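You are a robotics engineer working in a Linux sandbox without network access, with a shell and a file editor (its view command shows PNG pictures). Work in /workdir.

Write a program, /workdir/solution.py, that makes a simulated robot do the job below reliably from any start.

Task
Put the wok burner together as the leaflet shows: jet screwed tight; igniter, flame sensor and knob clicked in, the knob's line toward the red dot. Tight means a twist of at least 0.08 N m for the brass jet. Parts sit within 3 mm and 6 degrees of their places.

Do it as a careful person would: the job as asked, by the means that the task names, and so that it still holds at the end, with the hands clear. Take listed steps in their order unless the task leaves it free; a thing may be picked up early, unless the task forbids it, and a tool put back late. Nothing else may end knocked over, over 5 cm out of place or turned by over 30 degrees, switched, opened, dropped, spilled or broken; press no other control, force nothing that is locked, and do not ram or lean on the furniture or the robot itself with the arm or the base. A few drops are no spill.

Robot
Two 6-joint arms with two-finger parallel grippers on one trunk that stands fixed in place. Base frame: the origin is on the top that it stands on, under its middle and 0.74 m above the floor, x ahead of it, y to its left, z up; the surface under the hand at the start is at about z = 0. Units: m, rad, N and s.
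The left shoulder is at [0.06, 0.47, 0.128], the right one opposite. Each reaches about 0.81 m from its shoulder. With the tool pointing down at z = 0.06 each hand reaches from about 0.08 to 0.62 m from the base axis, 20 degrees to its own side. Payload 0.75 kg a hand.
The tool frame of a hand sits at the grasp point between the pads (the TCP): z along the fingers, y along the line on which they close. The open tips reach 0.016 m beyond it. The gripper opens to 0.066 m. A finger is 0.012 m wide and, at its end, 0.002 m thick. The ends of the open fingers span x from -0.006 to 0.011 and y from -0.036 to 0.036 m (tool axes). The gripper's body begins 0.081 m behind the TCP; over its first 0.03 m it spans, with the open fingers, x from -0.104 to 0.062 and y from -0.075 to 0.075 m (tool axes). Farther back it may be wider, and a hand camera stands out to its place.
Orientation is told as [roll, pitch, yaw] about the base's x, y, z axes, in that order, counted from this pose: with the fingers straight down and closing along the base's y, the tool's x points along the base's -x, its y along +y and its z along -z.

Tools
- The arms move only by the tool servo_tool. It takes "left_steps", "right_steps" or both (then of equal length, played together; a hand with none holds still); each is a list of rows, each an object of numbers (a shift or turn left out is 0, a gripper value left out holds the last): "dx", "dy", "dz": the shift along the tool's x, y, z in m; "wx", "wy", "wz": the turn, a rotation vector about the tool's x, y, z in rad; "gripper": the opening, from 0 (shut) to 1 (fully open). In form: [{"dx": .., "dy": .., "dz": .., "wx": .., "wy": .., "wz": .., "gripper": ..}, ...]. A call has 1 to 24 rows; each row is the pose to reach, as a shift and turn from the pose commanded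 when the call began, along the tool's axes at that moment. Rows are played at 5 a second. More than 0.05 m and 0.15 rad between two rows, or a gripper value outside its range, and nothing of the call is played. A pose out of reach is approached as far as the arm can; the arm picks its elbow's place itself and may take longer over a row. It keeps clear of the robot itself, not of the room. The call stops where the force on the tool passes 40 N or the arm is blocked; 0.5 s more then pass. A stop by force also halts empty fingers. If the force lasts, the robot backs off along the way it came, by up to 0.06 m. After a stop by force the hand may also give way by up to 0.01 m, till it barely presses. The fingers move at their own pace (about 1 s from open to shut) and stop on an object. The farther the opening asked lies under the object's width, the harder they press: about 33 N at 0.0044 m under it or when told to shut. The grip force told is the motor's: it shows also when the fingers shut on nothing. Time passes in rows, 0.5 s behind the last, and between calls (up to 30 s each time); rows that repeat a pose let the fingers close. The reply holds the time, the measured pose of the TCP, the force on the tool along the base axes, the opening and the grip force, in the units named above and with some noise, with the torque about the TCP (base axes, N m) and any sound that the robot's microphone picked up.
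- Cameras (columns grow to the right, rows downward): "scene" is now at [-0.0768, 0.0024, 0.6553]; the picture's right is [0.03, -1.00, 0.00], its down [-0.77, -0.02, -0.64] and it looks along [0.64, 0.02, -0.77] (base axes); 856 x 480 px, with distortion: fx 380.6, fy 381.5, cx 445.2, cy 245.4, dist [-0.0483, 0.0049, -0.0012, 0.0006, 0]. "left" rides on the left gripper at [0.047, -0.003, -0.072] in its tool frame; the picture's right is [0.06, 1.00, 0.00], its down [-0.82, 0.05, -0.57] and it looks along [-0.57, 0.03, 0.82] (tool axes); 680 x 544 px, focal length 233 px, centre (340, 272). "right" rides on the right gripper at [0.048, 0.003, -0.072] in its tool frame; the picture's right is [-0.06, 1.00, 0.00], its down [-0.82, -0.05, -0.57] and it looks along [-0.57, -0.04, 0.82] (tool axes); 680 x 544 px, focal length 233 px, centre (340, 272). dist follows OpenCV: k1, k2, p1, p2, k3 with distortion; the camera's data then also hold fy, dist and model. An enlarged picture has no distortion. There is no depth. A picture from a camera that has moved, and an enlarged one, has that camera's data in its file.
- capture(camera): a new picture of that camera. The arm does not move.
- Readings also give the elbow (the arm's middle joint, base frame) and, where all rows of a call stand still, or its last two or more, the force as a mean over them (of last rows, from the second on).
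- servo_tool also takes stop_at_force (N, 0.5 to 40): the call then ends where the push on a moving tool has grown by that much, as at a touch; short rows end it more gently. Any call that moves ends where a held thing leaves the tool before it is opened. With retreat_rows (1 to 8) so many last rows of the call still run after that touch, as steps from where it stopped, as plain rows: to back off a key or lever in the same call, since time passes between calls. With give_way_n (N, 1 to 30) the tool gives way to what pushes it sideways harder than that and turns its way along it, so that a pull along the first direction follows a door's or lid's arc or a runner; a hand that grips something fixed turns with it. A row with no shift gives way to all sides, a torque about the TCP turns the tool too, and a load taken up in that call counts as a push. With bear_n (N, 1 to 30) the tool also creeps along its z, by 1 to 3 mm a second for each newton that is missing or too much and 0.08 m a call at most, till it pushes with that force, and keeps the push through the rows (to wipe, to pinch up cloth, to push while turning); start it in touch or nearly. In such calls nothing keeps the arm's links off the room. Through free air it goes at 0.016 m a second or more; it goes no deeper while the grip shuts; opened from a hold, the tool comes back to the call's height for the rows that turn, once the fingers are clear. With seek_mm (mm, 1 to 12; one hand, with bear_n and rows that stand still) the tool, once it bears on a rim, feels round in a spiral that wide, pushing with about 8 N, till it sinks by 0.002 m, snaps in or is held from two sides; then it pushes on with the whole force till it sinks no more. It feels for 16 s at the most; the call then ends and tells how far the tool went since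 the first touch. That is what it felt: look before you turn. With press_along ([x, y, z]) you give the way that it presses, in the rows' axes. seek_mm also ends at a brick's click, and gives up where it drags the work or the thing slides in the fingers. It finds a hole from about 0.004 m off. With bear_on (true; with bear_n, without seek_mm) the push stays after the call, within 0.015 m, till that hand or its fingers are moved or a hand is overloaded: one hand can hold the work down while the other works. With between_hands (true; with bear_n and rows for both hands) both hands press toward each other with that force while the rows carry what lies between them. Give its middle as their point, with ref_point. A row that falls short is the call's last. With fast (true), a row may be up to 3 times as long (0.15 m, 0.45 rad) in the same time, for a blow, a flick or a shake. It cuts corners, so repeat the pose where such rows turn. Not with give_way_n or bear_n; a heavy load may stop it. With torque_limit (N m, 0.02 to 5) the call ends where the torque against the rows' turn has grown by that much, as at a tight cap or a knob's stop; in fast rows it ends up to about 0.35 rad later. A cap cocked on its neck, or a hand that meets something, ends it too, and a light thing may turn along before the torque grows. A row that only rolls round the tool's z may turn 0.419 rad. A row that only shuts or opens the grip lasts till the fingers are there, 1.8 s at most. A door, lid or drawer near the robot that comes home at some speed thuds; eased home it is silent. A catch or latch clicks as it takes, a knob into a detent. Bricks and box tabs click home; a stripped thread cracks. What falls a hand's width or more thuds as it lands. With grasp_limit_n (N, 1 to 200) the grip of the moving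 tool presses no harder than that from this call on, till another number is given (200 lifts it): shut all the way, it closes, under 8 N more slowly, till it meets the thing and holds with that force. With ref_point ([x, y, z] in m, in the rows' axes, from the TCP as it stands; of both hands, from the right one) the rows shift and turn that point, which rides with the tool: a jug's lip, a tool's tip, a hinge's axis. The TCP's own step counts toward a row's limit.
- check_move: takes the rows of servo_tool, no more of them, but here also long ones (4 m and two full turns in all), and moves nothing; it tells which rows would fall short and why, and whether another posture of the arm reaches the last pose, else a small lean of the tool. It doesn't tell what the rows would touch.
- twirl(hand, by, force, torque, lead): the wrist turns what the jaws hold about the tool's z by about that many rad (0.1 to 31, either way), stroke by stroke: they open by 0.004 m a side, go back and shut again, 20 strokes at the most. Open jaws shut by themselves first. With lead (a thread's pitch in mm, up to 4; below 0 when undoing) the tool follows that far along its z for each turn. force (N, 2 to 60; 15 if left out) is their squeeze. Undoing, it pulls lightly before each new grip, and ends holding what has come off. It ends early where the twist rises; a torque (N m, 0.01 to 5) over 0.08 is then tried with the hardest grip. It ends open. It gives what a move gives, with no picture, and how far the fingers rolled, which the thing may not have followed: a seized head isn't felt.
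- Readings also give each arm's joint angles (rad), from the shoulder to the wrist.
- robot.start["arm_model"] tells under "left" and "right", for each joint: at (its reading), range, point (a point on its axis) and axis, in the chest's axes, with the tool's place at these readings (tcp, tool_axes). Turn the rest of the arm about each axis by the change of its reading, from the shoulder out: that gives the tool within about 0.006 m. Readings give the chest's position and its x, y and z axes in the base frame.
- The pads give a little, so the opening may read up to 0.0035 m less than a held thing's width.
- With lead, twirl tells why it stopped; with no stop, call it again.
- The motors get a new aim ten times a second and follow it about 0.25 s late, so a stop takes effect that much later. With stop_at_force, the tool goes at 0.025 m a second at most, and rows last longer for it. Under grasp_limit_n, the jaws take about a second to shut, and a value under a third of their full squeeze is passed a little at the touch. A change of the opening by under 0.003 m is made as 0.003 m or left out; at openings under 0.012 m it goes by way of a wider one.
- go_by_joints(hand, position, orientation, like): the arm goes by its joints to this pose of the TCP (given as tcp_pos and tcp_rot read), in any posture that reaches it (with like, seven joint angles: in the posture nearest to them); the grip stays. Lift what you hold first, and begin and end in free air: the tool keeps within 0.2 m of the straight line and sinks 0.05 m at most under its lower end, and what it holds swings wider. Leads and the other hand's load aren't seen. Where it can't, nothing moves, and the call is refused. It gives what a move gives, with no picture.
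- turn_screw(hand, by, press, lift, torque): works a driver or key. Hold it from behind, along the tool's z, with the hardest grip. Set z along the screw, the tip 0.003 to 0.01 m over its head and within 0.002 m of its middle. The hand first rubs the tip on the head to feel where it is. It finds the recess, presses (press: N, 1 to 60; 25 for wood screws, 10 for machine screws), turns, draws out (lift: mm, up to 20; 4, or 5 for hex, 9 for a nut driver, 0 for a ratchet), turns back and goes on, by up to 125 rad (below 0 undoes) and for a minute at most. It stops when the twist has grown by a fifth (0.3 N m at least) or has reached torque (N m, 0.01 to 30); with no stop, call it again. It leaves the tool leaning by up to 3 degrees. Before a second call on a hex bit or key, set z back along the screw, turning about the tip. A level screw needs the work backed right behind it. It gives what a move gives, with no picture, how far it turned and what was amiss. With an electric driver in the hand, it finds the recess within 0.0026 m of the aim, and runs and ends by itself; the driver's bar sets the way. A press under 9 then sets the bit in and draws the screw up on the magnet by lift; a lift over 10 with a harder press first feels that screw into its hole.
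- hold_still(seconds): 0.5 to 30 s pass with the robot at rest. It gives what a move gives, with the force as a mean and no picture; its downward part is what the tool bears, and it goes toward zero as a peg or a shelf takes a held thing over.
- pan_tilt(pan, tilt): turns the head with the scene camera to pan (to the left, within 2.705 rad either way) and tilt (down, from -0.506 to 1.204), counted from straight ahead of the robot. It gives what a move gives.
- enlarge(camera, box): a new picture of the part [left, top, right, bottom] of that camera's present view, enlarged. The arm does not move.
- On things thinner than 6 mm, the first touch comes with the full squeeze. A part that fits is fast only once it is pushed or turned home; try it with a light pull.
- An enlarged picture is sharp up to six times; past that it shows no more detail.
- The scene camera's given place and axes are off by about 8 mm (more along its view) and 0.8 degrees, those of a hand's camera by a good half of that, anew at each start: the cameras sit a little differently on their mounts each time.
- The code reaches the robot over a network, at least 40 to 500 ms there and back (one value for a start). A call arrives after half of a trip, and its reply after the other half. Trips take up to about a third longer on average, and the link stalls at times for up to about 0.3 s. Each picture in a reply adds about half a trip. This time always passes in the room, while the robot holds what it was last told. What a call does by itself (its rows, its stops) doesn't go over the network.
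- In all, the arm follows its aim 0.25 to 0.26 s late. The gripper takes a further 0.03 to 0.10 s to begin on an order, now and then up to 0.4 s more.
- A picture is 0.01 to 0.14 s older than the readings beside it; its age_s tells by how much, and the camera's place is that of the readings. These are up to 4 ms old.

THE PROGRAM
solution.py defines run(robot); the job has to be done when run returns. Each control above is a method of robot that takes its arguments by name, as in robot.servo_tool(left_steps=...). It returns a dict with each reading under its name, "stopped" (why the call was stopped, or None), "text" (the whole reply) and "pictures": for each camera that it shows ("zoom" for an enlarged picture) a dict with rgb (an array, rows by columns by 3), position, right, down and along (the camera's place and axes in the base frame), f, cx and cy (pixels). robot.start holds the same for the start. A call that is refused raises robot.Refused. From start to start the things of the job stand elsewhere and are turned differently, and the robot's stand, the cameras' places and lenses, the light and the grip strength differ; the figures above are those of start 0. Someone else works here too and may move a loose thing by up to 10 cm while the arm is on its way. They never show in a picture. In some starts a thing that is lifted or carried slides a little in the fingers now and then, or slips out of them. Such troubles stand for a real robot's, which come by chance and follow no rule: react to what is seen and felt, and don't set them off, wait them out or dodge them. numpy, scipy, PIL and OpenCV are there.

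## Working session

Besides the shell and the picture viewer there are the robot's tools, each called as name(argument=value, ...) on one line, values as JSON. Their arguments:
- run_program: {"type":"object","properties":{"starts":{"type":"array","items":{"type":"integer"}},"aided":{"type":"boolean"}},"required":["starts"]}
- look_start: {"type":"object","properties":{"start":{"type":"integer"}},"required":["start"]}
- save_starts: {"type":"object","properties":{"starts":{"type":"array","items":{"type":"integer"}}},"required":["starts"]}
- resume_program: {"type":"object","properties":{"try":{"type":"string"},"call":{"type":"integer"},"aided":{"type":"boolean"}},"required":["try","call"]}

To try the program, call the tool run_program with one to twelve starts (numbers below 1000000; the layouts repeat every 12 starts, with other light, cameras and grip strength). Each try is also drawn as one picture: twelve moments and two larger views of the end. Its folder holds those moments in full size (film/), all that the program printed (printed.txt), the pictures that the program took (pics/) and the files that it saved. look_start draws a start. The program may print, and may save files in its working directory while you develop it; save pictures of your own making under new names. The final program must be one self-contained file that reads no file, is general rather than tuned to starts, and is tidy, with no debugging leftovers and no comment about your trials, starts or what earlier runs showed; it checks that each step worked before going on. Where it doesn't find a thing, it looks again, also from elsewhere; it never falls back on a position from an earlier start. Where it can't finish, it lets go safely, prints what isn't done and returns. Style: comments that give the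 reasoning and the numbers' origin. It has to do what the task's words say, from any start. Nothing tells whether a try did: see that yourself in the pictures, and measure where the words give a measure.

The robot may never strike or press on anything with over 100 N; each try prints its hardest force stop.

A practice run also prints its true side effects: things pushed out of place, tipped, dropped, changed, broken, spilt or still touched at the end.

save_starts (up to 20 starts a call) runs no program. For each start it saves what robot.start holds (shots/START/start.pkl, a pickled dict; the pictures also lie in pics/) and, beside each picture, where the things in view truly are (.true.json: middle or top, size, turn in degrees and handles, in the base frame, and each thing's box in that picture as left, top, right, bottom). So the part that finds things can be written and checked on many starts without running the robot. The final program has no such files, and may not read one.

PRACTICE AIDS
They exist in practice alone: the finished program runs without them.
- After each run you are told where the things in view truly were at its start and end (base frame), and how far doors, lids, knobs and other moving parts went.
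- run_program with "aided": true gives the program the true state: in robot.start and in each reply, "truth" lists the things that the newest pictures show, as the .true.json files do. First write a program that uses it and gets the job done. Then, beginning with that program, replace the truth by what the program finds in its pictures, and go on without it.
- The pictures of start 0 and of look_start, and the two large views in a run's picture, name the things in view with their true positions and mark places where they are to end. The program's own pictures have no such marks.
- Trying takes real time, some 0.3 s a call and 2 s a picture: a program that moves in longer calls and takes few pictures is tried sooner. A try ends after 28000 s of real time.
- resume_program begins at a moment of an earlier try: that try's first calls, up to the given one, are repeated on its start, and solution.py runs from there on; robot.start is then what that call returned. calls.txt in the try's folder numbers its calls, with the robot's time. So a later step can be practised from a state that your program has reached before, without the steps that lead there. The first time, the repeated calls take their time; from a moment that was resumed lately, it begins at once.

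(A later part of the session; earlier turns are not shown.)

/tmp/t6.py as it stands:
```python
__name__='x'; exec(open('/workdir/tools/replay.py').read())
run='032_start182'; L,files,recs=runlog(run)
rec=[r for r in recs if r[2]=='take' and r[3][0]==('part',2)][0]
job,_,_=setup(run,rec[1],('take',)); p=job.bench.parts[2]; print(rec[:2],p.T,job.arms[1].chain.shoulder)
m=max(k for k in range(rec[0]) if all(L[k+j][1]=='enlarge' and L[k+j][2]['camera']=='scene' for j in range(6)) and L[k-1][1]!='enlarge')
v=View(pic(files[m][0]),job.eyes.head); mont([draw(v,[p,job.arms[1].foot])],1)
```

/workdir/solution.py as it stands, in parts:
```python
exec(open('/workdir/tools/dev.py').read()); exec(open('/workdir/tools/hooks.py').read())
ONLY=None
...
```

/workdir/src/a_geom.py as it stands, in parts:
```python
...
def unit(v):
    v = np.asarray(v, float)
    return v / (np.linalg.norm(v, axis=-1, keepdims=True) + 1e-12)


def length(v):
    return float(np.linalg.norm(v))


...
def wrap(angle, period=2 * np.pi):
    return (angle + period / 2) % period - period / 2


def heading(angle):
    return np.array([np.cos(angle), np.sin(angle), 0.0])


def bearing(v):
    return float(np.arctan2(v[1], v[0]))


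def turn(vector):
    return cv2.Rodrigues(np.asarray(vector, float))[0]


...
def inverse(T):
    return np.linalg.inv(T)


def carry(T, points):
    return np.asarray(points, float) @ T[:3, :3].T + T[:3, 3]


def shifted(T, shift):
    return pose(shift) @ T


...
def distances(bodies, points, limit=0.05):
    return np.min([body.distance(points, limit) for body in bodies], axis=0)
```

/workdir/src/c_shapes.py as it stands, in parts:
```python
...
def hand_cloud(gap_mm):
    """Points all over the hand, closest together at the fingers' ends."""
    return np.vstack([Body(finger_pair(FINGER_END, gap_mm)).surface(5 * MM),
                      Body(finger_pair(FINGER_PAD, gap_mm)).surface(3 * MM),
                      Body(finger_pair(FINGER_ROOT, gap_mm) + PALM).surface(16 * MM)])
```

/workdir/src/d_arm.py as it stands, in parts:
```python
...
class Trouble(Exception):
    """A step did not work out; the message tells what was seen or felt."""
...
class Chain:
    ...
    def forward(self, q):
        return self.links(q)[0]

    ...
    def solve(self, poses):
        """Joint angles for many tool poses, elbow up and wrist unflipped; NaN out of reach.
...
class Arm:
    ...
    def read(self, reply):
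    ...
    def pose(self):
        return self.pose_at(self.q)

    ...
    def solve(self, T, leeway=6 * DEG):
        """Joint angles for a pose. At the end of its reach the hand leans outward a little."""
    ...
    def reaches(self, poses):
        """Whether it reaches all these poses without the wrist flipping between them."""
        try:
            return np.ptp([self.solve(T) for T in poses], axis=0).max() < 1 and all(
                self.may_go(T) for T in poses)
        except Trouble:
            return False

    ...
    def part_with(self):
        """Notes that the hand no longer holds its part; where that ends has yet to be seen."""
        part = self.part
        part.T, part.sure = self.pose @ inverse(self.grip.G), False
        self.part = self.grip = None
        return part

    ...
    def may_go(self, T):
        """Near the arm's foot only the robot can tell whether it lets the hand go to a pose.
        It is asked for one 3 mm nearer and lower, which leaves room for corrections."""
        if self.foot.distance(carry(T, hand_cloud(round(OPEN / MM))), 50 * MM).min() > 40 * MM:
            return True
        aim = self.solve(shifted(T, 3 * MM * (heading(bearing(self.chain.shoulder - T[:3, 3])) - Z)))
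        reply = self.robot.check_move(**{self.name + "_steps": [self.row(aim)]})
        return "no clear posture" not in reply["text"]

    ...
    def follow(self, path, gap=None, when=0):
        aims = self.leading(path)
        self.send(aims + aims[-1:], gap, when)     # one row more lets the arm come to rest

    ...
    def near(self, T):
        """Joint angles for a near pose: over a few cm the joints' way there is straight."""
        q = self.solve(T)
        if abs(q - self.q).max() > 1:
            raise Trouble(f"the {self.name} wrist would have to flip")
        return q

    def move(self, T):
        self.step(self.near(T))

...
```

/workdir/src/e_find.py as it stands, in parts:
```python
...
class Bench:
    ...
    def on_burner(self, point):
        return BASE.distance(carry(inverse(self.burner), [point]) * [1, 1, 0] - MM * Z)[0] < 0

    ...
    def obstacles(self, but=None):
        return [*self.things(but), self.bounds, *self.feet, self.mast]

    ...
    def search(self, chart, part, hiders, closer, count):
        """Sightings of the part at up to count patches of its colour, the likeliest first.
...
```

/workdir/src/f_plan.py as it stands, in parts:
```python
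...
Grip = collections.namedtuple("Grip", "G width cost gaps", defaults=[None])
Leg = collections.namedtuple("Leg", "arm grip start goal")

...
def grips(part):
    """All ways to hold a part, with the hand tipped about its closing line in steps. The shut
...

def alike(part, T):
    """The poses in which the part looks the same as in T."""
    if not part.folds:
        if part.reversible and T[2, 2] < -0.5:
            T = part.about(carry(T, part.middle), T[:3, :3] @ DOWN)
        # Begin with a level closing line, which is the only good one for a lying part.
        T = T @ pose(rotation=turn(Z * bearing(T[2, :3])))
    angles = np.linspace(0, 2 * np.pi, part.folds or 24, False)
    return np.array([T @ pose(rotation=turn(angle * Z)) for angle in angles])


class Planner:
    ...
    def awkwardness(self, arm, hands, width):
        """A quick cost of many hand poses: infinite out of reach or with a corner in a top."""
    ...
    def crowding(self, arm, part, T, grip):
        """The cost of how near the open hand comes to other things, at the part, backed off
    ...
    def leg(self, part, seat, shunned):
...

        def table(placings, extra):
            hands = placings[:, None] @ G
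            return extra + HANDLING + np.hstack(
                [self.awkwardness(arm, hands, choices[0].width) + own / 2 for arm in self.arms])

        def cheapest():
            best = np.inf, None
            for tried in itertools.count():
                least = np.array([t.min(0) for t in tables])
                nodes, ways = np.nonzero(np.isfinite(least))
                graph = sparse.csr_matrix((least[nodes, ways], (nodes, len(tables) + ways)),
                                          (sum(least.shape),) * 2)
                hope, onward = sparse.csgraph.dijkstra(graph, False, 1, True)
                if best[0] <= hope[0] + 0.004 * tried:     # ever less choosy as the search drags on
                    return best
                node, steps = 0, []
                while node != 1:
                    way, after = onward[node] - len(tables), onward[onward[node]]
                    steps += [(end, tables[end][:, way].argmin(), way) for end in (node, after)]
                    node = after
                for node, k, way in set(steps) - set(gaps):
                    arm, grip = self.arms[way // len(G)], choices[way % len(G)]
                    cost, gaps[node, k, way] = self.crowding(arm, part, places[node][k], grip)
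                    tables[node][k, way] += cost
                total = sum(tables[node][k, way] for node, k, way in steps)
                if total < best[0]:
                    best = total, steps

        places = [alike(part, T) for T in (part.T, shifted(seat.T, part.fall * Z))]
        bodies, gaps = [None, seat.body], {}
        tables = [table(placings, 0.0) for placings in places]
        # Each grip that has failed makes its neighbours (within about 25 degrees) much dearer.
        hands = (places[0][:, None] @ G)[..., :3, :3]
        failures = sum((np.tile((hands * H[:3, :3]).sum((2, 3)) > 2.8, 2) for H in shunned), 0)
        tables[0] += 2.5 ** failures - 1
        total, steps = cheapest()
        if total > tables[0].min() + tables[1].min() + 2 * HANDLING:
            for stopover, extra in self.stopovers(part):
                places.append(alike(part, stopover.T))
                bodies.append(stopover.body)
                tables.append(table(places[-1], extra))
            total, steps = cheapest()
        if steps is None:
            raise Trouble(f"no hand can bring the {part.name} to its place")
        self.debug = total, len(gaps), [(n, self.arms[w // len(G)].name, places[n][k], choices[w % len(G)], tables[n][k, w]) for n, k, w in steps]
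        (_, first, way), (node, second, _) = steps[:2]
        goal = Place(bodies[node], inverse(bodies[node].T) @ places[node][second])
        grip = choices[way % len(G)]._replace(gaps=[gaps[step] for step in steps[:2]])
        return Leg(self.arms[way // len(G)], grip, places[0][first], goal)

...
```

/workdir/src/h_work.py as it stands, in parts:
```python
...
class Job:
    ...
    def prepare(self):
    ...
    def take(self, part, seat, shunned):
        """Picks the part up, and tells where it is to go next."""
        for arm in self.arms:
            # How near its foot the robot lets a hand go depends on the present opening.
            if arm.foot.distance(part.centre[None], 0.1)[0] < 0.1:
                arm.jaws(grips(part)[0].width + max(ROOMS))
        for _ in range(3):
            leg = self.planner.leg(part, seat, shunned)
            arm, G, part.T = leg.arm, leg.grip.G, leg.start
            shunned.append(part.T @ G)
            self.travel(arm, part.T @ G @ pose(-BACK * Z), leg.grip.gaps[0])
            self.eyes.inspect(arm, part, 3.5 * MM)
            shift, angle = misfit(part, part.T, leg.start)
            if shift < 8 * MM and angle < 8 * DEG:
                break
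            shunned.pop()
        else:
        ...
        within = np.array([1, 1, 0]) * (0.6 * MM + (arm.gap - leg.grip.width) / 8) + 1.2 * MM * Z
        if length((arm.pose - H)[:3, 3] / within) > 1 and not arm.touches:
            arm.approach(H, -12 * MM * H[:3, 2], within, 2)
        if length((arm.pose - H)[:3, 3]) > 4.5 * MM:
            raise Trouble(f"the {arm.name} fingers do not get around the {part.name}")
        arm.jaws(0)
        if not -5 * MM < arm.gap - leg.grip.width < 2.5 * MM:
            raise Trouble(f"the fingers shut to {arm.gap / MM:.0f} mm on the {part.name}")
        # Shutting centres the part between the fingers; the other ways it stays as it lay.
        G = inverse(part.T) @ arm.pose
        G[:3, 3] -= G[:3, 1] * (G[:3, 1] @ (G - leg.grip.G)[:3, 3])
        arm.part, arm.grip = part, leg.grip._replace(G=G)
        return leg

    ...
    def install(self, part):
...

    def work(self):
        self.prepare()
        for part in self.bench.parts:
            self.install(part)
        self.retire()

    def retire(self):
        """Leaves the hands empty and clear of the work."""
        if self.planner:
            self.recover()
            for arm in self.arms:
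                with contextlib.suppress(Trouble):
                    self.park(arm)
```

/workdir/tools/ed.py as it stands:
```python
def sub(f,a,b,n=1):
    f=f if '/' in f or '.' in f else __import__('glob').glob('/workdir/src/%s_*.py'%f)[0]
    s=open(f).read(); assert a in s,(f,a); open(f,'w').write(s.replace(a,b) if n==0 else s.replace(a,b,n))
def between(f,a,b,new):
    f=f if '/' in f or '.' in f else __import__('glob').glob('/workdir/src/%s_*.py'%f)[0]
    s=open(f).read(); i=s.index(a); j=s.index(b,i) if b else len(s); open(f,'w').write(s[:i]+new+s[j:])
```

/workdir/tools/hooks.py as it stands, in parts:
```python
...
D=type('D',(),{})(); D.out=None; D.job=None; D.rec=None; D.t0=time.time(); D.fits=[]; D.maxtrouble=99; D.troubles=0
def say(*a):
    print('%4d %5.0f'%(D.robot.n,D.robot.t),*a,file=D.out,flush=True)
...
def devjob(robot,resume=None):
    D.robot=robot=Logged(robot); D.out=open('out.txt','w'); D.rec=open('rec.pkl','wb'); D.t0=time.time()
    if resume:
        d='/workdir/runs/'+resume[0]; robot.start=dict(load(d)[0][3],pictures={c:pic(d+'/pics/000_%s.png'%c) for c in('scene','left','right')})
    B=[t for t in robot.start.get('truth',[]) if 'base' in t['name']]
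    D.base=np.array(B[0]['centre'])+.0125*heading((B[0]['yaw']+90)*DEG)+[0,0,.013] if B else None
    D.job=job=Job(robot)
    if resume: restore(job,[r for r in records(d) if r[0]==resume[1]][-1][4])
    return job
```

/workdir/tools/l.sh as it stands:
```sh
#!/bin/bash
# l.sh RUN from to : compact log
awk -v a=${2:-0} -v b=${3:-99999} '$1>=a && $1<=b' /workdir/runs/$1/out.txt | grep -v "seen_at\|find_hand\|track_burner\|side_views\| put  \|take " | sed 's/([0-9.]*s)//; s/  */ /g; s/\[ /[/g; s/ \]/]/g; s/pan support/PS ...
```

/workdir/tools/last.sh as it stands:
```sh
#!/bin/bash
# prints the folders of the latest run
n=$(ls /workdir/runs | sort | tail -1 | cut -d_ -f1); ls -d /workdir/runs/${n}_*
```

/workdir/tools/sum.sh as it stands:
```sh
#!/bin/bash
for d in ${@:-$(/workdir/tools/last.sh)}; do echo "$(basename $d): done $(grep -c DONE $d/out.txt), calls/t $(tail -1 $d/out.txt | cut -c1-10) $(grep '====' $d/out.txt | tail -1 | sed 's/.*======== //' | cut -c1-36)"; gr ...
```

View /tmp/a.png

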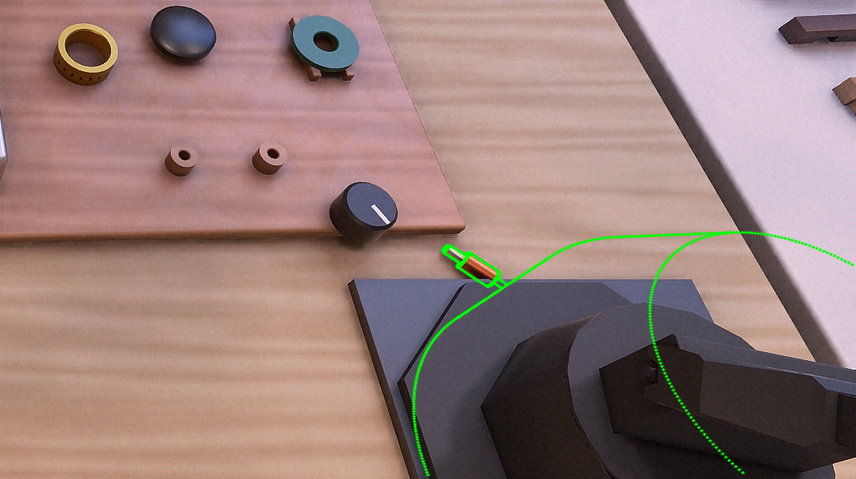

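```bash
cd /workdir && cat >> /tmp/t6.py <<'E'
Arm.may_go=lambda s,T:True
a=job.arms[1]; P=job.planner; T=alike(p,p.T); knob=job.bench.parts[-1]; KT=knob.T; print(KT[:3,3])
for T in alike(p,p.T)[[0,12]]:
  for g in grips(p):
    H=T@g.G; aw=P.awkwardness(a,H[None],g.width)[0]
    if np.isfinite(aw) and g.cost>.25:
        c=P.crowding(a,p,T,g); knob.T=None; c2=P.crowding(a,p,T,g); knob.T=KT
        if np.isfinite(c2[0]):
            R=a.chain.forward(a.solve(H)); d=R[:3,3]-a.chain.shoulder
            print('z %.0f lean %.0f aw %.1f cr %.1f noknob %.1f  read r %.0f yawoff %.0f'%(g.G[2,3]/MM,np.sign(-H[2,0])*np.arccos(-H[2,2])/DEG,aw,c[0],c2[0],length(d[:2])/MM,wrap(bearing(R[:3,1])-np.pi/2-bearing(d))/DEG))
for n in range(424,431): print(L[n][1],L[n][3]['text'][:150].replace('\n',' ') if L[n][1]=='check_move' else '')
E
python3 /tmp/t6.py | tail -n +5
```

```text
[ 0.21 -0.38  0.01]
z 23 lean -37 aw 0.5 cr 7.4 noknob 7.2  read r 123 yawoff 30
z 22 lean -37 aw 0.5 cr 6.0 noknob 6.0  read r 124 yawoff 29
z 16 lean -30 aw 0.3 cr 5.1 noknob 5.1  read r 128 yawoff 28
enlarge 
servo_tool 
check_move right hand would fall short: row 1 (row 1: the arm would meet the robot's body; short by 0.091 m and 0.593 rad; no clear posture reaches the last pose
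check_move right hand would fall short: row 1 (row 1: the arm would meet the robot's body; short by 0.088 m and 1.431 rad; no clear posture reaches the last pose
check_move right hand would fall short: row 1 (row 1: the arm would meet the robot's body; short by 0.094 m and 0.593 rad; no clear posture reaches the last pose
check_move right hand would fall short: row 1 (row 1: the arm would meet the robot's body; short by 0.095 m and 0.646 rad; no clear posture reaches the last pose
check_move right hand would fall short: row 1 (row 1: the arm would meet the robot's body; short by 0.095 m and 0.646 rad; no clear posture reaches the last pose
```

```bash
cd /workdir && cat > /tmp/e6.py <<'E'
exec(open('/workdir/tools/ed.py').read())
sub('f','''Leg = collections.namedtuple("Leg", "arm grip start goal")''','''# One carry. pinch: the hand in the part's frame before the fingers shut.
Leg = collections.namedtuple("Leg", "arm grip pinch start goal")''')
sub('f','''def alike(part, T):''','''def askew(grip, angle):
    """A grip with the hand rolled by an angle. The fingers' breadth then adds to the part's."""
    return grip._replace(G=grip.G @ pose(rotation=turn(angle * Z)),
                         width=grip.width + 14 * MM * abs(angle))


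def alike(part, T):''')
sub('f','''        def table(placings, extra):
            hands = placings[:, None] @ G
''','''        def table(placings, extra, skew=0.0):
            hands = placings[:, None] @ (G @ pose(rotation=turn(skew * Z)))
''')
sub('f','''        def cheapest():''','''        def grip_at(node, k, way):
            return askew(choices[way % len(G)], 0 if node else skews[k // len(starts)])

        def cheapest():''')
sub('f','''arm, grip = self.arms[way // len(G)], choices[way % len(G)]''','''arm, grip = self.arms[way // len(G)], grip_at(node, k, way)''')
between('f','        places = [alike(part, T) for T in','        # Each grip that has failed','''        # A lying pin may be taken askew, as the shutting fingers turn it straight.
        skews = np.array([0, 15, -15] if 0 not in part.rests and part.T[2, 2] < 0.5 else [0]) * DEG
        starts = alike(part, part.T)
        places = [np.vstack([starts] * len(skews)), alike(part, shifted(seat.T, part.fall * Z))]
        tables = [np.vstack([table(starts, 2.0 * bool(skew), skew) for skew in skews]),
                  table(places[1], 0.0)]
        bodies, gaps = [None, seat.body], {}
''')
sub('f','''return Leg(self.arms[way // len(G)], grip, places[0][first], goal)''','''return Leg(self.arms[way // len(G)], grip, grip_at(*steps[0]).G, places[0][first], goal)''')
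sub('h','arm, G, part.T = leg.arm, leg.grip.G, leg.start','arm, G, part.T = leg.arm, leg.pinch, leg.start')
sub('h','''        G = inverse(part.T) @ arm.pose
        G[:3, 3] -=''','''        G = leg.grip.G @ inverse(H) @ arm.pose
        G[:3, 3] -=''')
sub('h','''        # Shutting centres the part between the fingers; the other ways it stays as it lay.''','''        # Shutting centres the part between the fingers; along them it stays as it lay.''')
sub('h','''        for part in self.bench.parts:
            self.install(part)
''','''        for _, group in itertools.groupby(self.bench.parts, lambda part: part.name):
            self.install_all(list(group))
''')
sub('h','''    def work(self):''','''    def install_all(self, parts):
        """Of parts that are alike, one that resists waits till the others are out of its way."""
        for part in parts:
            try:
                self.install(part)
            except Lost as loss:
                print(f"{loss}; coming back to it")
        for part in parts:
            if part.seat is None:
                self.eyes.refuted.clear()
                self.install(part)

    def work(self):''')
E
python3 /tmp/e6.py
cat > tools/sol_drop.py <<'E'
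exec(open('/workdir/tools/dev.py').read()); exec(open('/workdir/tools/hooks.py').read())
ONLY=['sensor','support']; DROP=['support']
def run(robot):
    job=devjob(robot); D.maxtrouble=40; rng=np.random.default_rng(int(abs(D.robot.start['pictures']['scene']['rgb'].astype(int).sum())))
    put=Job.put; dropped=collections.Counter(); D.limit=3000
    def dropping(self,part,leg):
        n=dropped[part]; dropped[part]+=1
        if (not DROP or any(w in part.name for w in DROP)) and (n==0 or (n==2 and self.bench.on_burner(part.centre))):
            arm=leg.arm; d=heading(rng.uniform(0,7))*rng.uniform(0,14*MM)+unit((leg.goal.T-part.T)[:3,3]*[1,1,0])*rng.choice([0,rng.uniform(0,30*MM)])+rng.uniform(0,10*MM)*Z
            for k in (1,.6,.3,0):
                H=shifted(arm.pose,k*d)
                if distances([self.bench.tops,*self.bench.obstacles(part)],np.vstack([carry(H,hand_cloud(round(arm.gap/MM)+8)),carry(H@inverse(arm.grip.G),part.skin)])).min()>5*MM and arm.reaches([H]): break
            arm.move(H); arm.part_with(); g=arm.gap
            arm.follow([arm.q,arm.near(shifted(arm.pose,heading(rng.uniform(0,7))*3*MM))],min(g+8*MM,OPEN),0)
            raise Trouble('DROPPED '+part.name)
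        return put(self,part,leg)
    Job.put=dropping
    job.prepare(); P=job.bench.parts; needs={3:[0],4:[3],5:[4],6:[5],7:[4],8:[7],14:[13]}
    for _,g in itertools.groupby(P,lambda p:p.name):
        g=list(g); p=g[0]; k=P.index(p)
        if ONLY and not any(w in p.name for w in ONLY) or any(P[j].seat is None for j in needs.get(k,[]) if j): continue
        try: job.install_all(g)
        except Lost as e: say('END',e)
        except Stop: break
    D.maxtrouble=999; job.retire()
E
cp tools/sol_drop.py solution.py; cat src/z_run.py
```

```text
def run(robot):
    job = Job(robot)
    try:
        job.work()
        print("The wok burner is put together.")
    except (Trouble, Lost) as reason:
        job.retire()
        parts = job.bench.parts if job.bench else kit()
        print(f"Stopped: {reason}. Not done: "
              + ", ".join(part.name for part in parts if part.seat is None))
```

run_program(starts=[182,184,185,191], aided=true)

```text
start 182: the program ran to its end; ended at 1536 s after 1346 calls; force stops 0; side effects: none; picture: runs/035_start182/film.png
truly, at the start (base frame, m): grey mixing tube middle [0.27, 0.202, 0.016], turned 159.0 degrees; grey burner head middle [0.428, 0.202, 0.015], turned -89.0 degrees; large brass flame ring middle [0.491, 0.367, 0.01], turned -153.0 degrees; black cover ring middle [0.268, 0.354, 0.009], turned -52.0 degrees; small brass crown middle [0.332, -0.215, 0.012], turned -89.0 degrees; black centre disc middle [0.35, -0.289, 0.01], turned -51.0 degrees; black pan support arm middle [0.461, -0.202, 0.042], turned 1.0 degrees; black pan support arm middle [0.463, -0.262, 0.042], turned 1.0 degrees; black pan support arm middle [0.464, -0.322, 0.042], turned 1.0 degrees; black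 pan support arm middle [0.465, -0.382, 0.042], turned 1.0 degrees; green bezel middle [0.34, -0.39, 0.014], turned -89.0 degrees; brass jet middle [0.157, -0.237, 0.0], turned 17.0 degrees; white igniter middle [0.172, -0.235, -0.003], turned 0.0 degrees; copper flame sensor middle [0.177, -0.447, -0.003], turned 48.0 degrees; black control knob middle [0.208, -0.376, 0.014], turned 116.0 degrees; steel burner base middle [0.362, -0.014, 0.035], turned -89.0 degrees
truly, at the end (base frame, m): grey mixing tube middle [0.27, 0.202, 0.016], turned 159.0 degrees; grey burner head middle [0.428, 0.202, 0.015], turned -89.0 degrees; large brass flame ring middle [0.491, 0.367, 0.01], turned -153.0 degrees; black cover ring middle [0.268, 0.354, 0.009], turned -52.0 degrees; small brass crown middle [0.332, -0.215, 0.012], turned -89.0 degrees; black centre disc middle [0.35, -0.289, 0.01], turned -51.0 degrees; black pan support arm middle [0.434, -0.071, 0.087], turned -44.0 degrees; black pan support arm middle [0.317, -0.073, 0.087], turned -133.0 degrees; black pan support arm middle [0.431, 0.046, 0.087], turned 46.0 degrees; black pan support arm middle [0.314, 0.044, 0.087], turned 137.0 degrees; green bezel middle [0.34, -0.39, 0.014], turned -89.0 degrees; brass jet middle [0.157, -0.237, 0.0], turned 17.0 degrees; white igniter middle [0.172, -0.235, -0.003], turned 0.0 degrees; copper flame sensor middle [0.177, -0.447, -0.003], turned 48.0 degrees; black control knob middle [0.208, -0.375, 0.014], turned 116.0 degrees
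can bring the flame sensor to its place; trying again
no hand can bring the flame sensor to its place; trying again
no hand can bring the flame sensor to its place; trying again
no hand can bring the flame sensor to its place; trying again
no hand can bring the flame sensor to its place; trying again
no hand can bring the flame sensor to its place; trying again
no hand can bring the flame sensor to its place; trying again
no hand can bring the flame sensor to its place; trying again
no hand can bring the flame sensor to its place; trying again
no hand can bring the flame sensor to its place; trying again
the flame sensor could not be fitted; coming back to it
no hand can bring the flame sensor to its place; trying again
no hand can bring the flame sensor to its place; trying again
no hand can bring the flame sensor to its place; trying again
no hand can bring the flame sensor to its place; trying again
no hand can bring the flame sensor to its place; trying again
no hand can bring the flame sensor to its place; trying again
no hand can bring the flame sensor to its place; trying again
no hand can bring the flame sensor to its place; trying again
no hand can bring the flame sensor to its place; trying again
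no hand can bring the flame sensor to its place; trying again
no hand can bring the flame sensor to its place; trying again
no hand can bring the flame sensor to its place; trying again
DROPPED pan support; trying again
DROPPED pan support; trying again
DROPPED pan support; trying again
the right hand does not reach [ 0.49 -0.33  0.09]; trying again
the right hand does not reach [ 0.49 -0.33  0.1 ]; trying again
the right hand does not reach [ 0.49 -0.33  0.1 ]; trying again
DROPPED pan support; trying again
no hand can bring the pan support to its place; trying again
no hand can bring the pan support to its place; trying again
no hand can bring the pan support to its place; trying again
no hand can bring the pan support to its place; trying again
no hand can bring the pan support to its place; trying again
no hand can bring the pan support to its place; trying again
no hand can bring the pan support to its place; trying again
no hand can bring the pan support to its place; trying again
no hand can bring the pan support to its place; trying again
no hand can bring the pan support to its place; trying again
no hand can bring the pan support to its place; trying again
the pan support could not be fitted; coming back to it
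DROPPED pan support; trying again

start 184: the program ran to its end; ended at 2172 s after 2053 calls; force stops 0; side effects: none; picture: runs/035_start184/film.png
truly, at the start (base frame, m): grey mixing tube middle [0.252, 0.313, 0.023], turned 97.0 degrees; grey burner head middle [0.473, 0.225, 0.022], turned -97.0 degrees; large brass flame ring middle [0.59, 0.39, 0.015], turned 46.0 degrees; black cover ring middle [0.355, 0.432, 0.016], turned -103.0 degrees; small brass crown middle [0.3, -0.42, 0.014], turned 40.0 degrees; black centre disc middle [0.309, -0.259, 0.017], turned -97.0 degrees; black pan support arm middle [0.449, -0.18, 0.049], turned -7.0 degrees; black pan support arm middle [0.442, -0.24, 0.049], turned -7.0 degrees; black pan support arm middle [0.435, -0.3, 0.049], turned -7.0 degrees; black pan support arm middle [0.427, -0.359, 0.049], turned -7.0 degrees; green bezel middle [0.303, -0.349, 0.021], turned -97.0 degrees; brass jet middle [0.264, -0.214, 0.019], turned -154.0 degrees; white igniter middle [0.208, -0.139, 0.016], turned -3.0 degrees; copper flame sensor middle [0.186, -0.249, 0.016], turned 55.0 degrees; black control knob middle [0.139, -0.349, 0.009], turned 35.0 degrees; steel burner base middle [0.377, 0.02, 0.042], turned -97.0 degrees
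truly, at the end (base frame, m): grey mixing tube middle [0.252, 0.313, 0.023], turned 97.0 degrees; grey burner head middle [0.473, 0.225, 0.022], turned -97.0 degrees; large brass flame ring middle [0.59, 0.391, 0.015], turned 46.0 degrees; black cover ring middle [0.355, 0.432, 0.016], turned -103.0 degrees; small brass crown middle [0.3, -0.42, 0.014], turned 40.0 degrees; black centre disc middle [0.309, -0.259, 0.017], turned -97.0 degrees; black pan support arm middle [0.441, -0.047, 0.094], turned -52.0 degrees; black pan support arm middle [0.455, 0.07, 0.094], turned 38.0 degrees; black pan support arm middle [0.404, 0.052, 0.067], turned 30.0 degrees; black pan support arm middle [0.338, 0.084, 0.094], turned 128.0 degrees; green bezel middle [0.303, -0.349, 0.021], turned -97.0 degrees; brass jet middle [0.264, -0.214, 0.019], turned -154.0 degrees; white igniter middle [0.209, -0.139, 0.016], turned -5.0 degrees; copper flame sensor middle [0.381, -0.05, 0.078], turned -89.0 degrees; black control knob middle [0.139, -0.349, 0.009], turned 35.0 degrees
DROPPED pan support; trying again
DROPPED pan support; trying again
DROPPED pan support; trying again
the pan support does not go in; trying again
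DROPPED pan support; trying again
the right fingers do not get around the pan support; trying again
the right hand meets something on its way to the pan support; trying again
the right hand meets something on its way to the pan support; trying again
no hand can bring the pan support to its place; trying again
no hand can bring the pan support to its place; trying again
no hand can bring the pan support to its place; trying again
no hand can bring the pan support to its place; trying again
no hand can bring the pan support to its place; trying again
no hand can bring the pan support to its place; trying again
no hand can bring the pan support to its place; trying again
the pan support could not be fitted; coming back to it
the right hand meets something on its way to the pan support; trying again
the right hand meets something on its way to the pan support; trying again
the right hand meets something on its way to the pan support; trying again
the right hand meets something on its way to the pan support; trying again
the right hand meets something on its way to the pan support; trying again
the right fingers do not get around the pan support; trying again
the right hand meets something on its way to the pan support; trying again
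the right hand meets something on its way to the pan support; trying again
DROPPED pan support; trying again
DROPPED pan support; trying again
the pan support has slipped out of the right hand; trying again
the pan support does not go in; trying again
the pan support does not go in; trying again
no hand can bring the pan support to its place; trying again
no hand can bring the pan support to its place; trying again
no hand can bring the pan support to its place; trying again
no hand can bring the pan support to its place; trying again
no hand can bring the pan support to its place; trying again
no hand can bring the pan support to its place; trying again
no hand can bring the pan support to its place; trying again
no hand can bring the pan support to its place; trying again
no hand can bring the pan support to its place; trying again
no hand can bring the pan support to its place; trying again
no hand can bring the pan support to its place; trying again
no hand can bring the pan support to its place; trying again

start 185: the program ran to its end; ended at 784 s after 752 calls; force stops 0; side effects: none; picture: runs/035_start185/film.png
truly, at the start (base frame, m): grey mixing tube middle [0.237, 0.244, 0.024], turned 160.0 degrees; grey burner head middle [0.507, 0.25, 0.022], turned -84.0 degrees; large brass flame ring middle [0.456, 0.452, 0.017], turned -3.0 degrees; black cover ring middle [0.244, 0.378, 0.017], turned -12.0 degrees; small brass crown middle [0.336, -0.152, 0.02], turned -92.0 degrees; black centre disc middle [0.346, -0.259, 0.017], turned 132.0 degrees; black pan support arm middle [0.466, -0.148, 0.05], turned -2.0 degrees; black pan support arm middle [0.463, -0.208, 0.05], turned -2.0 degrees; black pan support arm middle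 [0.461, -0.268, 0.05], turned -2.0 degrees; black pan support arm middle [0.458, -0.328, 0.05], turned -2.0 degrees; green bezel middle [0.333, -0.327, 0.021], turned -92.0 degrees; brass jet middle [0.188, -0.072, 0.007], turned 153.0 degrees; white igniter middle [0.166, -0.148, 0.005], turned 30.0 degrees; copper flame sensor middle [0.184, -0.387, 0.005], turned -14.0 degrees; black control knob middle [0.144, -0.329, 0.01], turned 5.0 degrees; steel burner base middle [0.378, 0.046, 0.043], turned -92.0 degrees
truly, at the end (base frame, m): grey mixing tube middle [0.237, 0.244, 0.024], turned 160.0 degrees; grey burner head middle [0.507, 0.25, 0.022], turned -84.0 degrees; large brass flame ring middle [0.456, 0.452, 0.017], turned -3.0 degrees; black cover ring middle [0.244, 0.378, 0.017], turned -12.0 degrees; small brass crown middle [0.336, -0.152, 0.02], turned -92.0 degrees; black centre disc middle [0.346, -0.259, 0.017], turned 132.0 degrees; black pan support arm middle [0.33, -0.01, 0.095], turned -137.0 degrees; black pan support arm middle [0.447, -0.015, 0.095], turned -47.0 degrees; black pan support arm middle [0.452, 0.102, 0.095], turned 43.0 degrees; black pan support arm middle [0.335, 0.107, 0.095], turned 133.0 degrees; green bezel middle [0.333, -0.327, 0.021], turned -92.0 degrees; brass jet middle [0.188, -0.072, 0.007], turned 153.0 degrees; white igniter middle [0.166, -0.148, 0.005], turned 30.0 degrees; copper flame sensor middle [0.388, -0.023, 0.078], turned -39.0 degrees; black control knob middle [0.144, -0.329, 0.01], turned 5.0 degrees
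the right arm refused: it found no way there; nothing moved; trying again
DROPPED pan support; trying again
DROPPED pan support; trying again
DROPPED pan support; trying again
DROPPED pan support; trying again

start 191: the program ran to its end; ended at 883 s after 609 calls; force stops 0; side effects: none; picture: runs/035_start191/film.png
truly, at the start (base frame, m): grey mixing tube middle [0.268, 0.142, 0.025], turned -45.0 degrees; grey burner head middle [0.389, 0.184, 0.023], turned -165.0 degrees; large brass flame ring middle [0.417, 0.336, 0.018], turned 180.0 degrees; black cover ring middle [0.265, 0.359, 0.018], turned 96.0 degrees; small brass crown middle [0.326, -0.237, 0.021], turned -86.0 degrees; black centre disc middle [0.561, -0.435, 0.009], turned 59.0 degrees; black pan support arm middle [0.455, -0.218, 0.051], turned 4.0 degrees; black pan support arm middle [0.459, -0.278, 0.051], turned 4.0 degrees; black pan support arm middle [0.463, -0.338, 0.051], turned 4.0 degrees; black pan support arm middle [0.467, -0.398, 0.051], turned 4.0 degrees; green bezel middle [0.343, -0.411, 0.022], turned -86.0 degrees; brass jet middle [0.205, -0.309, 0.02], turned 73.0 degrees; white igniter middle [0.212, -0.233, 0.018], turned -43.0 degrees; copper flame sensor middle [0.154, -0.372, 0.006], turned -178.0 degrees; black control knob middle [0.231, -0.47, 0.023], turned -76.0 degrees; steel burner base middle [0.346, -0.035, 0.044], turned -86.0 degrees
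truly, at the end (base frame, m): grey mixing tube middle [0.268, 0.142, 0.025], turned -45.0 degrees; grey burner head middle [0.389, 0.184, 0.023], turned -165.0 degrees; large brass flame ring middle [0.417, 0.336, 0.018], turned 180.0 degrees; black cover ring middle [0.265, 0.359, 0.018], turned 96.0 degrees; small brass crown middle [0.326, -0.237, 0.021], turned -86.0 degrees; black centre disc middle [0.561, -0.435, 0.009], turned 59.0 degrees; black pan support arm middle [0.305, -0.096, 0.095], turned -131.0 degrees; black pan support arm middle [0.421, -0.089, 0.095], turned -41.0 degrees; black pan support arm middle [0.413, 0.028, 0.096], turned 49.0 degrees; black pan support arm middle [0.296, 0.02, 0.096], turned 139.0 degrees; green bezel middle [0.343, -0.411, 0.022], turned -86.0 degrees; brass jet middle [0.205, -0.309, 0.02], turned 73.0 degrees; white igniter middle [0.212, -0.234, 0.018], turned -74.0 degrees; copper flame sensor middle [0.363, -0.103, 0.079], turned -23.0 degrees; black control knob middle [0.231, -0.47, 0.023], turned -76.0 degrees
DROPPED pan support; trying again
DROPPED pan support; trying again
DROPPED pan support; trying again
DROPPED pan support; trying again
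DROPPED pan support; trying again
DROPPED pan support; trying again
```

```bash
cd /workdir; tools/sum.sh runs/035_start184 | grep -v survey | cut -c1-70 | awk '{k=$5$6$7$8} k!=p {print} {p=k}'; W=150 tools/l.sh 035_start184 0 2100 | grep -n "" | grep "leg \|inspect\|measure" | cut -d: -f2- | awk '$1>380' | sed 's/room \[[^]]*\]//; s/lean//g' | awk '{k=$3$5$6} !(k==p && $3=="leg") {print} {p=k}' | cut -c1-135 | head -44
```

```text
035_start184: done 4, calls/t 2052  2168 pan support FAILED wall 2777 
 153   186 RECOVER Trouble: DROPPED pan support
 446   497 put  (7.1s)  !!the pan support does not go in
 449   502 RECOVER Trouble: DROPPED pan support
 487   550 RECOVER Trouble: the right fingers do not get around the pa
 512   582 RECOVER Trouble: the right hand meets something on its way 
 557   632 RECOVER Trouble: no hand can bring the pan support to its p
 691   782 RECOVER Trouble: the right hand meets something on its way 
 794   913 RECOVER Trouble: the right fingers do not get around the pa
 814   938 RECOVER Trouble: the right hand meets something on its way 
 870  1007 RECOVER Trouble: DROPPED pan support
1037  1214 put   (0.9s)  !!the pan support has slipped out of the righ
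1037  1214 RECOVER Trouble: the pan support has slipped out of the rig
1381  1550 put  (13.4s)  !!the pan support does not go in
1826  1922 RECOVER Trouble: no hand can bring the pan support to its p
 386 444 measure right PS at [77.8 78.3 21.5] tilt 0.4 yaw 45.0 ERR [0.6 -1. -0.6] tilt 0/1 inhand [-1.8 1. -2.6 -0.5 -2.5 -0.4] 0.66/2
 402 458 measure right PS at [75.8 78.4 20.3] tilt 0.3 yaw 45.0 ERR [0.9 -0.9 -0.7] tilt 0/1 inhand [-1.9 0.8 -2.8 -0.4 -2.4 -0.4] 0.67
 422 477 measure right PS at [76.6 78.3 20.7] tilt 0.2 yaw 44.8 ERR [0.7 -0.8 -0.3] tilt 0/1 inhand [-1.5 0.8 -2.9 -0.4 -2.4 -0.4] 0.65
 428 482 measure right PS at [76.3 75.6 23.2] tilt 0.2 yaw 44.7 ERR [1. -0.5 0.2] tilt 0/1 inhand [-2. 0.4 -2.8 -0.2 -2.5 -0.1] 0.68/24
 440 492 measure right PS at [75.6 76.3 19.6] tilt 0.3 yaw 45.1 ERR [0.3 -0.5 -0.4] tilt 0/0 inhand [-2.1 0.8 -2.8 -0.4 -2.5 -0.3] 0.69
 446 497 measure right PS at [75. 76.8 25.] tilt 0.4 yaw 45.2 ERR [1.1 -0.4 -0.1] tilt 0/1 inhand [-1.9 0.6 -3.1 -0.3 -2.5 -0.2] 0.66/2
 467 521 inspect left PS at [40.8 56.3 9.1] tilt 53.7 yaw 38.1 ERR [0.1 0.1 0.1] tilt 54/54 0.69/153 
 471 521 measure left PS at [41.1 56.5 8.] tilt 53.7 yaw 38.1 ERR [0.3 0.1 -1.] tilt 54/54 0.67/459 
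 471 521 leg PS n31 tot 14.6  | R th-0 [54 c5.2] [108. -310. -45.][0 c0.7] | R th45 [45 c1.7] [45 c0.9] 
 474 536 inspect right PS at [41.3 55.1 9.] tilt 53.8 yaw 37.3 ERR [-0.1 -0.6 -0.1] tilt 54/54 0.89/86 
 477 539 inspect right PS at [42.7 56.1 9.1] tilt 53.9 yaw 37.3 ERR [1.4 0.1 -0.1] tilt 54/54 0.90/86 
 503 565 inspect left PS at [39.9 56.1 8.9] tilt 53.8 yaw 37.5 ERR [0.3 -0.2 -0.2] tilt 54/54 0.70/153 
 507 565 measure left PS at [40.3 56.4 8.1] tilt 53.6 yaw 38.4 ERR [0.8 0. -0.9] tilt 54/54 0.67/459 
 507 565 leg PS n31 tot 16.0  | R th-0 [54 c6.6] [108. -310. -45.][0 c0.7] | R th45 [45 c1.7] [45 c0.9] 
 510 580 inspect right PS at [41.1 56.2 8.9] tilt 53.7 yaw 37.9 ERR [1.4 0. -0.1] tilt 54/54 0.87/117 
 528 597 inspect left PS at [42.7 58.7 8.7] tilt 53.7 yaw 38.3 ERR [0.3 0.2 -0.3] tilt 54/54 0.70/153 
 532 597 measure left PS at [42.9 59.2 8.] tilt 53.7 yaw 38.4 ERR [0.7 0.5 -1.] tilt 54/54 0.66/459 
 532 597 leg PS n35 tot 22.4  | R th7 [61 c13.0] [108. -310. -45.][8 c0.8] | R th45 [45 c1.7] [45 c0.9] 
 535 613 inspect right PS at [46.4 60.4 9.] tilt 53.7 yaw 37.4 ERR [4. 1.9 -0.1] tilt 54/54 0.89/92 
 553 632 inspect left PS at [47.2 62.9 8.9] tilt 53.7 yaw 36.9 ERR [-0.1 0.5 -0.2] tilt 54/54 0.59/158 
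 557 632 measure left PS at [47.9 63.1 7.8] tilt 53.7 yaw 36.9 ERR [0.7 0.5 -1.3] tilt 54/54 0.65/376 
 557 632 leg PS !!no hand can bring the pan support to its place
 573 653 inspect left PS at [47.2 62.8 8.9] tilt 53.8 yaw 37.0 ERR [-0.2 0.4 -0.3] tilt 54/54 0.59/157 
 577 653 measure left PS at [47.9 63.1 7.8] tilt 53.7 yaw 37.1 ERR [0.7 0.4 -1.3] tilt 54/54 0.65/382 
 577 653 leg PS !!no hand can bring the pan support to its place
 593 674 inspect left PS at [47.3 62.8 8.8] tilt 53.8 yaw 37.0 ERR [-0.1 0.4 -0.3] tilt 54/54 0.60/156 
 597 674 measure left PS at [47.9 63.1 7.8] tilt 53.7 yaw 37.0 ERR [0.7 0.5 -1.3] tilt 54/54 0.66/381 
 597 674 leg PS !!no hand can bring the pan support to its place
 613 694 inspect left PS at [47.2 62.8 8.9] tilt 53.8 yaw 37.0 ERR [-0.2 0.4 -0.2] tilt 54/54 0.59/157 
 617 694 measure left PS at [47.9 63.1 7.8] tilt 53.8 yaw 37.1 ERR [0.7 0.4 -1.3] tilt 54/54 0.65/382 
 617 694 leg PS !!no hand can bring the pan support to its place
 633 716 inspect left PS at [47.4 62.8 8.8] tilt 53.8 yaw 37.0 ERR [0. 0.4 -0.3] tilt 54/54 0.60/157 
 637 716 measure left PS at [47.9 63.1 7.9] tilt 53.8 yaw 37.1 ERR [0.7 0.4 -1.3] tilt 54/54 0.66/385 
 637 716 leg PS !!no hand can bring the pan support to its place
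 653 736 inspect left PS at [47.2 62.8 8.8] tilt 53.8 yaw 37.0 ERR [-0.1 0.4 -0.3] tilt 54/54 0.59/156 
 657 736 measure left PS at [47.9 63.1 7.8] tilt 53.7 yaw 37.0 ERR [0.7 0.4 -1.3] tilt 54/54 0.65/381 
 657 736 leg PS !!no hand can bring the pan support to its place
 673 757 inspect left PS at [47.3 62.8 8.8] tilt 53.8 yaw 37.0 ERR [-0.1 0.4 -0.3] tilt 54/54 0.60/157 
 677 757 measure left PS at [47.9 63.1 7.8] tilt 53.7 yaw 37.0 ERR [0.7 0.4 -1.3] tilt 54/54 0.66/380 
 677 757 leg PS !!no hand can bring the pan support to its place
 687 772 leg PS n2 tot 4.7  | R th45 [45 c0.8] [45 c0.9] 
 689 780 inspect right PS at [111.6 -249.4 -44.7] tilt 0.8 yaw -0.1 ERR [0.9 0.2 -0.1] tilt 1/0 0.71/116 
 707 797 inspect right PS at [109.3 -248.8 -45.7] tilt 1.4 yaw -0.6 ERR [-1.6 0.8 -1.2] tilt 1/0 0.70/116 
 707 797 leg PS n6 tot 5.9  | R th-38 [-39 c0.6] [-38 c2.3] 
```

```bash
cd /workdir && W=150 tools/l.sh 035_start184 345 446 | sed 's/measure right PS/M/; s/ ERR.*inhand/ ih/; s/gap.*//; s/ right miss//' | cut -c1-100 | head -50; python3 - <<'E'
import glob,re,collections
# insertion attempts per support seat in ordinary runs
C=collections.defaultdict(list)
for f in sorted(glob.glob('/workdir/runs/0[23]*/out.txt')):
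    if f<'/workdir/runs/027': continue
    key=None
    for l in open(f):
        w=l.split()
        if w[2]=='leg' and '|' in l:
            m=re.search(r'leg (.*?) n\d+.*?\| (\w) th(-?\d+)',l); key=m.group(1) if 'support' not in l else 'PS %s %d'%(m.group(2),round(int(m.group(3))/15)*15); n=0
        elif w[2]=='take': n=-1
        elif w[2]=='feel' and key: n+=1
        elif w[2]=='put' and key: C[key].append((n+1)//2); key=None
for k in sorted(C): print(k,sorted(collections.Counter(C[k]).items()))
E
```

```text
 350 418 approach [0.2 -0.2 1.2 0.1 0. -0.1] F[1.2, -0.4, -1.8] 
 354 418 M at [76.6 77. 22.] tilt 0.2 yaw 45.0 ih [-0.9 0.5 -2.1 -0.1 -1.5 -0.2] 0.68/249 
 355 422 feel [-0.2 -0.8 19.5 1.1 -1.3 0.1] F[9.4, 14.5, 6.6] 
 356 423 feel [-1.2 0.2 -0.4 -0. 0.1 0.] F[-13.2, -19.3, -6.3] 
 360 423 M at [74.3 75.9 23.8] tilt 1.3 yaw 44.8 ih [-2. 0.9 -2.8 -0.5 -2.6 -0.2] 0.67/253 
 368 433 approach [0. 0.3 -1.1 -0.2 -0.2 0.2] F[14.4, 19.3, -0.3] 
 372 433 M at [76.9 76.3 19.3] tilt 0.4 yaw 45.3 ih [-2.2 1.1 -2.6 -0.6 -2.5 -0.4] 0.67/245 
 373 437 feel [1.3 1.1 20.5 1.3 -1.5 0.3] F[3.4, 7.0, 1.9] 
 374 438 feel [-0. 0.2 -0.5 0. 0.2 -0.] F[-13.7, -19.2, -6.4] 
 378 438 M at [76. 77.5 24.3] tilt 0.4 yaw 44.9 ih [-2. 0.7 -2.7 -0.4 -2.5 -0.2] 0.68/250 
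 382 444 approach [0.2 0. 1. 0.1 -0.3 -0.] F[15.9, 21.2, 1.5] 
 386 444 M at [77.8 78.3 21.5] tilt 0.4 yaw 45.0 ih [-1.8 1. -2.6 -0.5 -2.5 -0.4] 0.66/244 
 398 458 approach [-0.6 0.5 -0.5 0. 0.1 0.] F[15.3, 22.6, 0.9] 
 402 458 M at [75.8 78.4 20.3] tilt 0.3 yaw 45.0 ih [-1.9 0.8 -2.8 -0.4 -2.4 -0.4] 0.67/247 
 418 477 approach [-0. -0.1 0.3 0.2 0.1 -0.2] F[15.9, 22.1, 0.3] 
 422 477 M at [76.6 78.3 20.7] tilt 0.2 yaw 44.8 ih [-1.5 0.8 -2.9 -0.4 -2.4 -0.4] 0.65/244 
 423 481 feel [0.3 1.5 21.3 1.5 -1.3 0.5] F[11.0, 15.3, 7.4] 
 424 482 feel [0.1 -1.4 -1.1 -0.1 -0.2 -0.2] F[-13.0, -18.4, -6.1] 
 428 482 M at [76.3 75.6 23.2] tilt 0.2 yaw 44.7 ih [-2. 0.4 -2.8 -0.2 -2.5 -0.1] 0.68/246 
 436 492 approach [0.1 0. -0.9 0. -0.1 0.1] F[10.0, 12.3, 2.0] 
 440 492 M at [75.6 76.3 19.6] tilt 0.3 yaw 45.1 ih [-2.1 0.8 -2.8 -0.4 -2.5 -0.3] 0.69/244 
 441 496 feel [0.5 0.9 20.6 1.3 -1.2 0.1] F[9.5, 14.4, 5.2] 
 442 497 feel [-0.9 -0.4 0. 0.2 0. 0.2] F[-13.4, -18.5, -6.3] 
 446 497 M at [75. 76.8 25.] tilt 0.4 yaw 45.2 ih [-1.9 0.6 -3.1 -0.3 -2.5 -0.2] 0.66/245 
PS L -15 [(1, 3), (2, 2)]
PS L -30 [(0, 1), (1, 7)]
PS L -45 [(0, 1), (1, 4)]
PS L -60 [(1, 2)]
PS L -75 [(1, 1)]
PS L 0 [(0, 1), (1, 12)]
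PS L 105 [(1, 1)]
PS L 15 [(1, 2)]
PS L 30 [(1, 5)]
PS L 45 [(2, 1)]
PS L 60 [(1, 1)]
PS L 75 [(1, 1)]
PS R -105 [(1, 1)]
PS R -15 [(0, 2), (1, 10)]
PS R -30 [(1, 8), (5, 1)]
PS R -45 [(0, 1), (1, 13), (2, 1), (3, 1), (5, 1)]
PS R -60 [(1, 2)]
PS R -75 [(0, 1), (1, 2), (5, 1)]
PS R 0 [(0, 2), (1, 51), (2, 3)]
PS R 135 [(1, 1)]
PS R 15 [(0, 2), (1, 5)]
PS R 30 [(1, 15), (3, 1)]
PS R 45 [(1, 14)]
PS R 60 [(1, 2)]
PS R 75 [(1, 8)]
bezel [(0, 2), (1, 24), (2, 5), (3, 3), (4, 1), (5, 4)]
burner head [(1, 32)]
centre disc [(0, 1), (1, 28), (2, 2), (3, 2)]
cover ring [(0, 1), (1, 30), (2, 1), (4, 1)]
crown [(1, 31), (3, 1)]
flame ring [(0, 2), (1, 32)]
flame sensor [(0, 6), (1, 46), (2, 3), (3, 2)]
igniter [(1, 27), (2, 5), (3, 3), (4, 1), (5, 3)]
jet [(1, 34), (2, 2), (3, 1)]
knob [(1, 25), (2, 3), (3, 2), (4, 1)]
mixing tube [(0, 1), (1, 32), (2, 1)]
```

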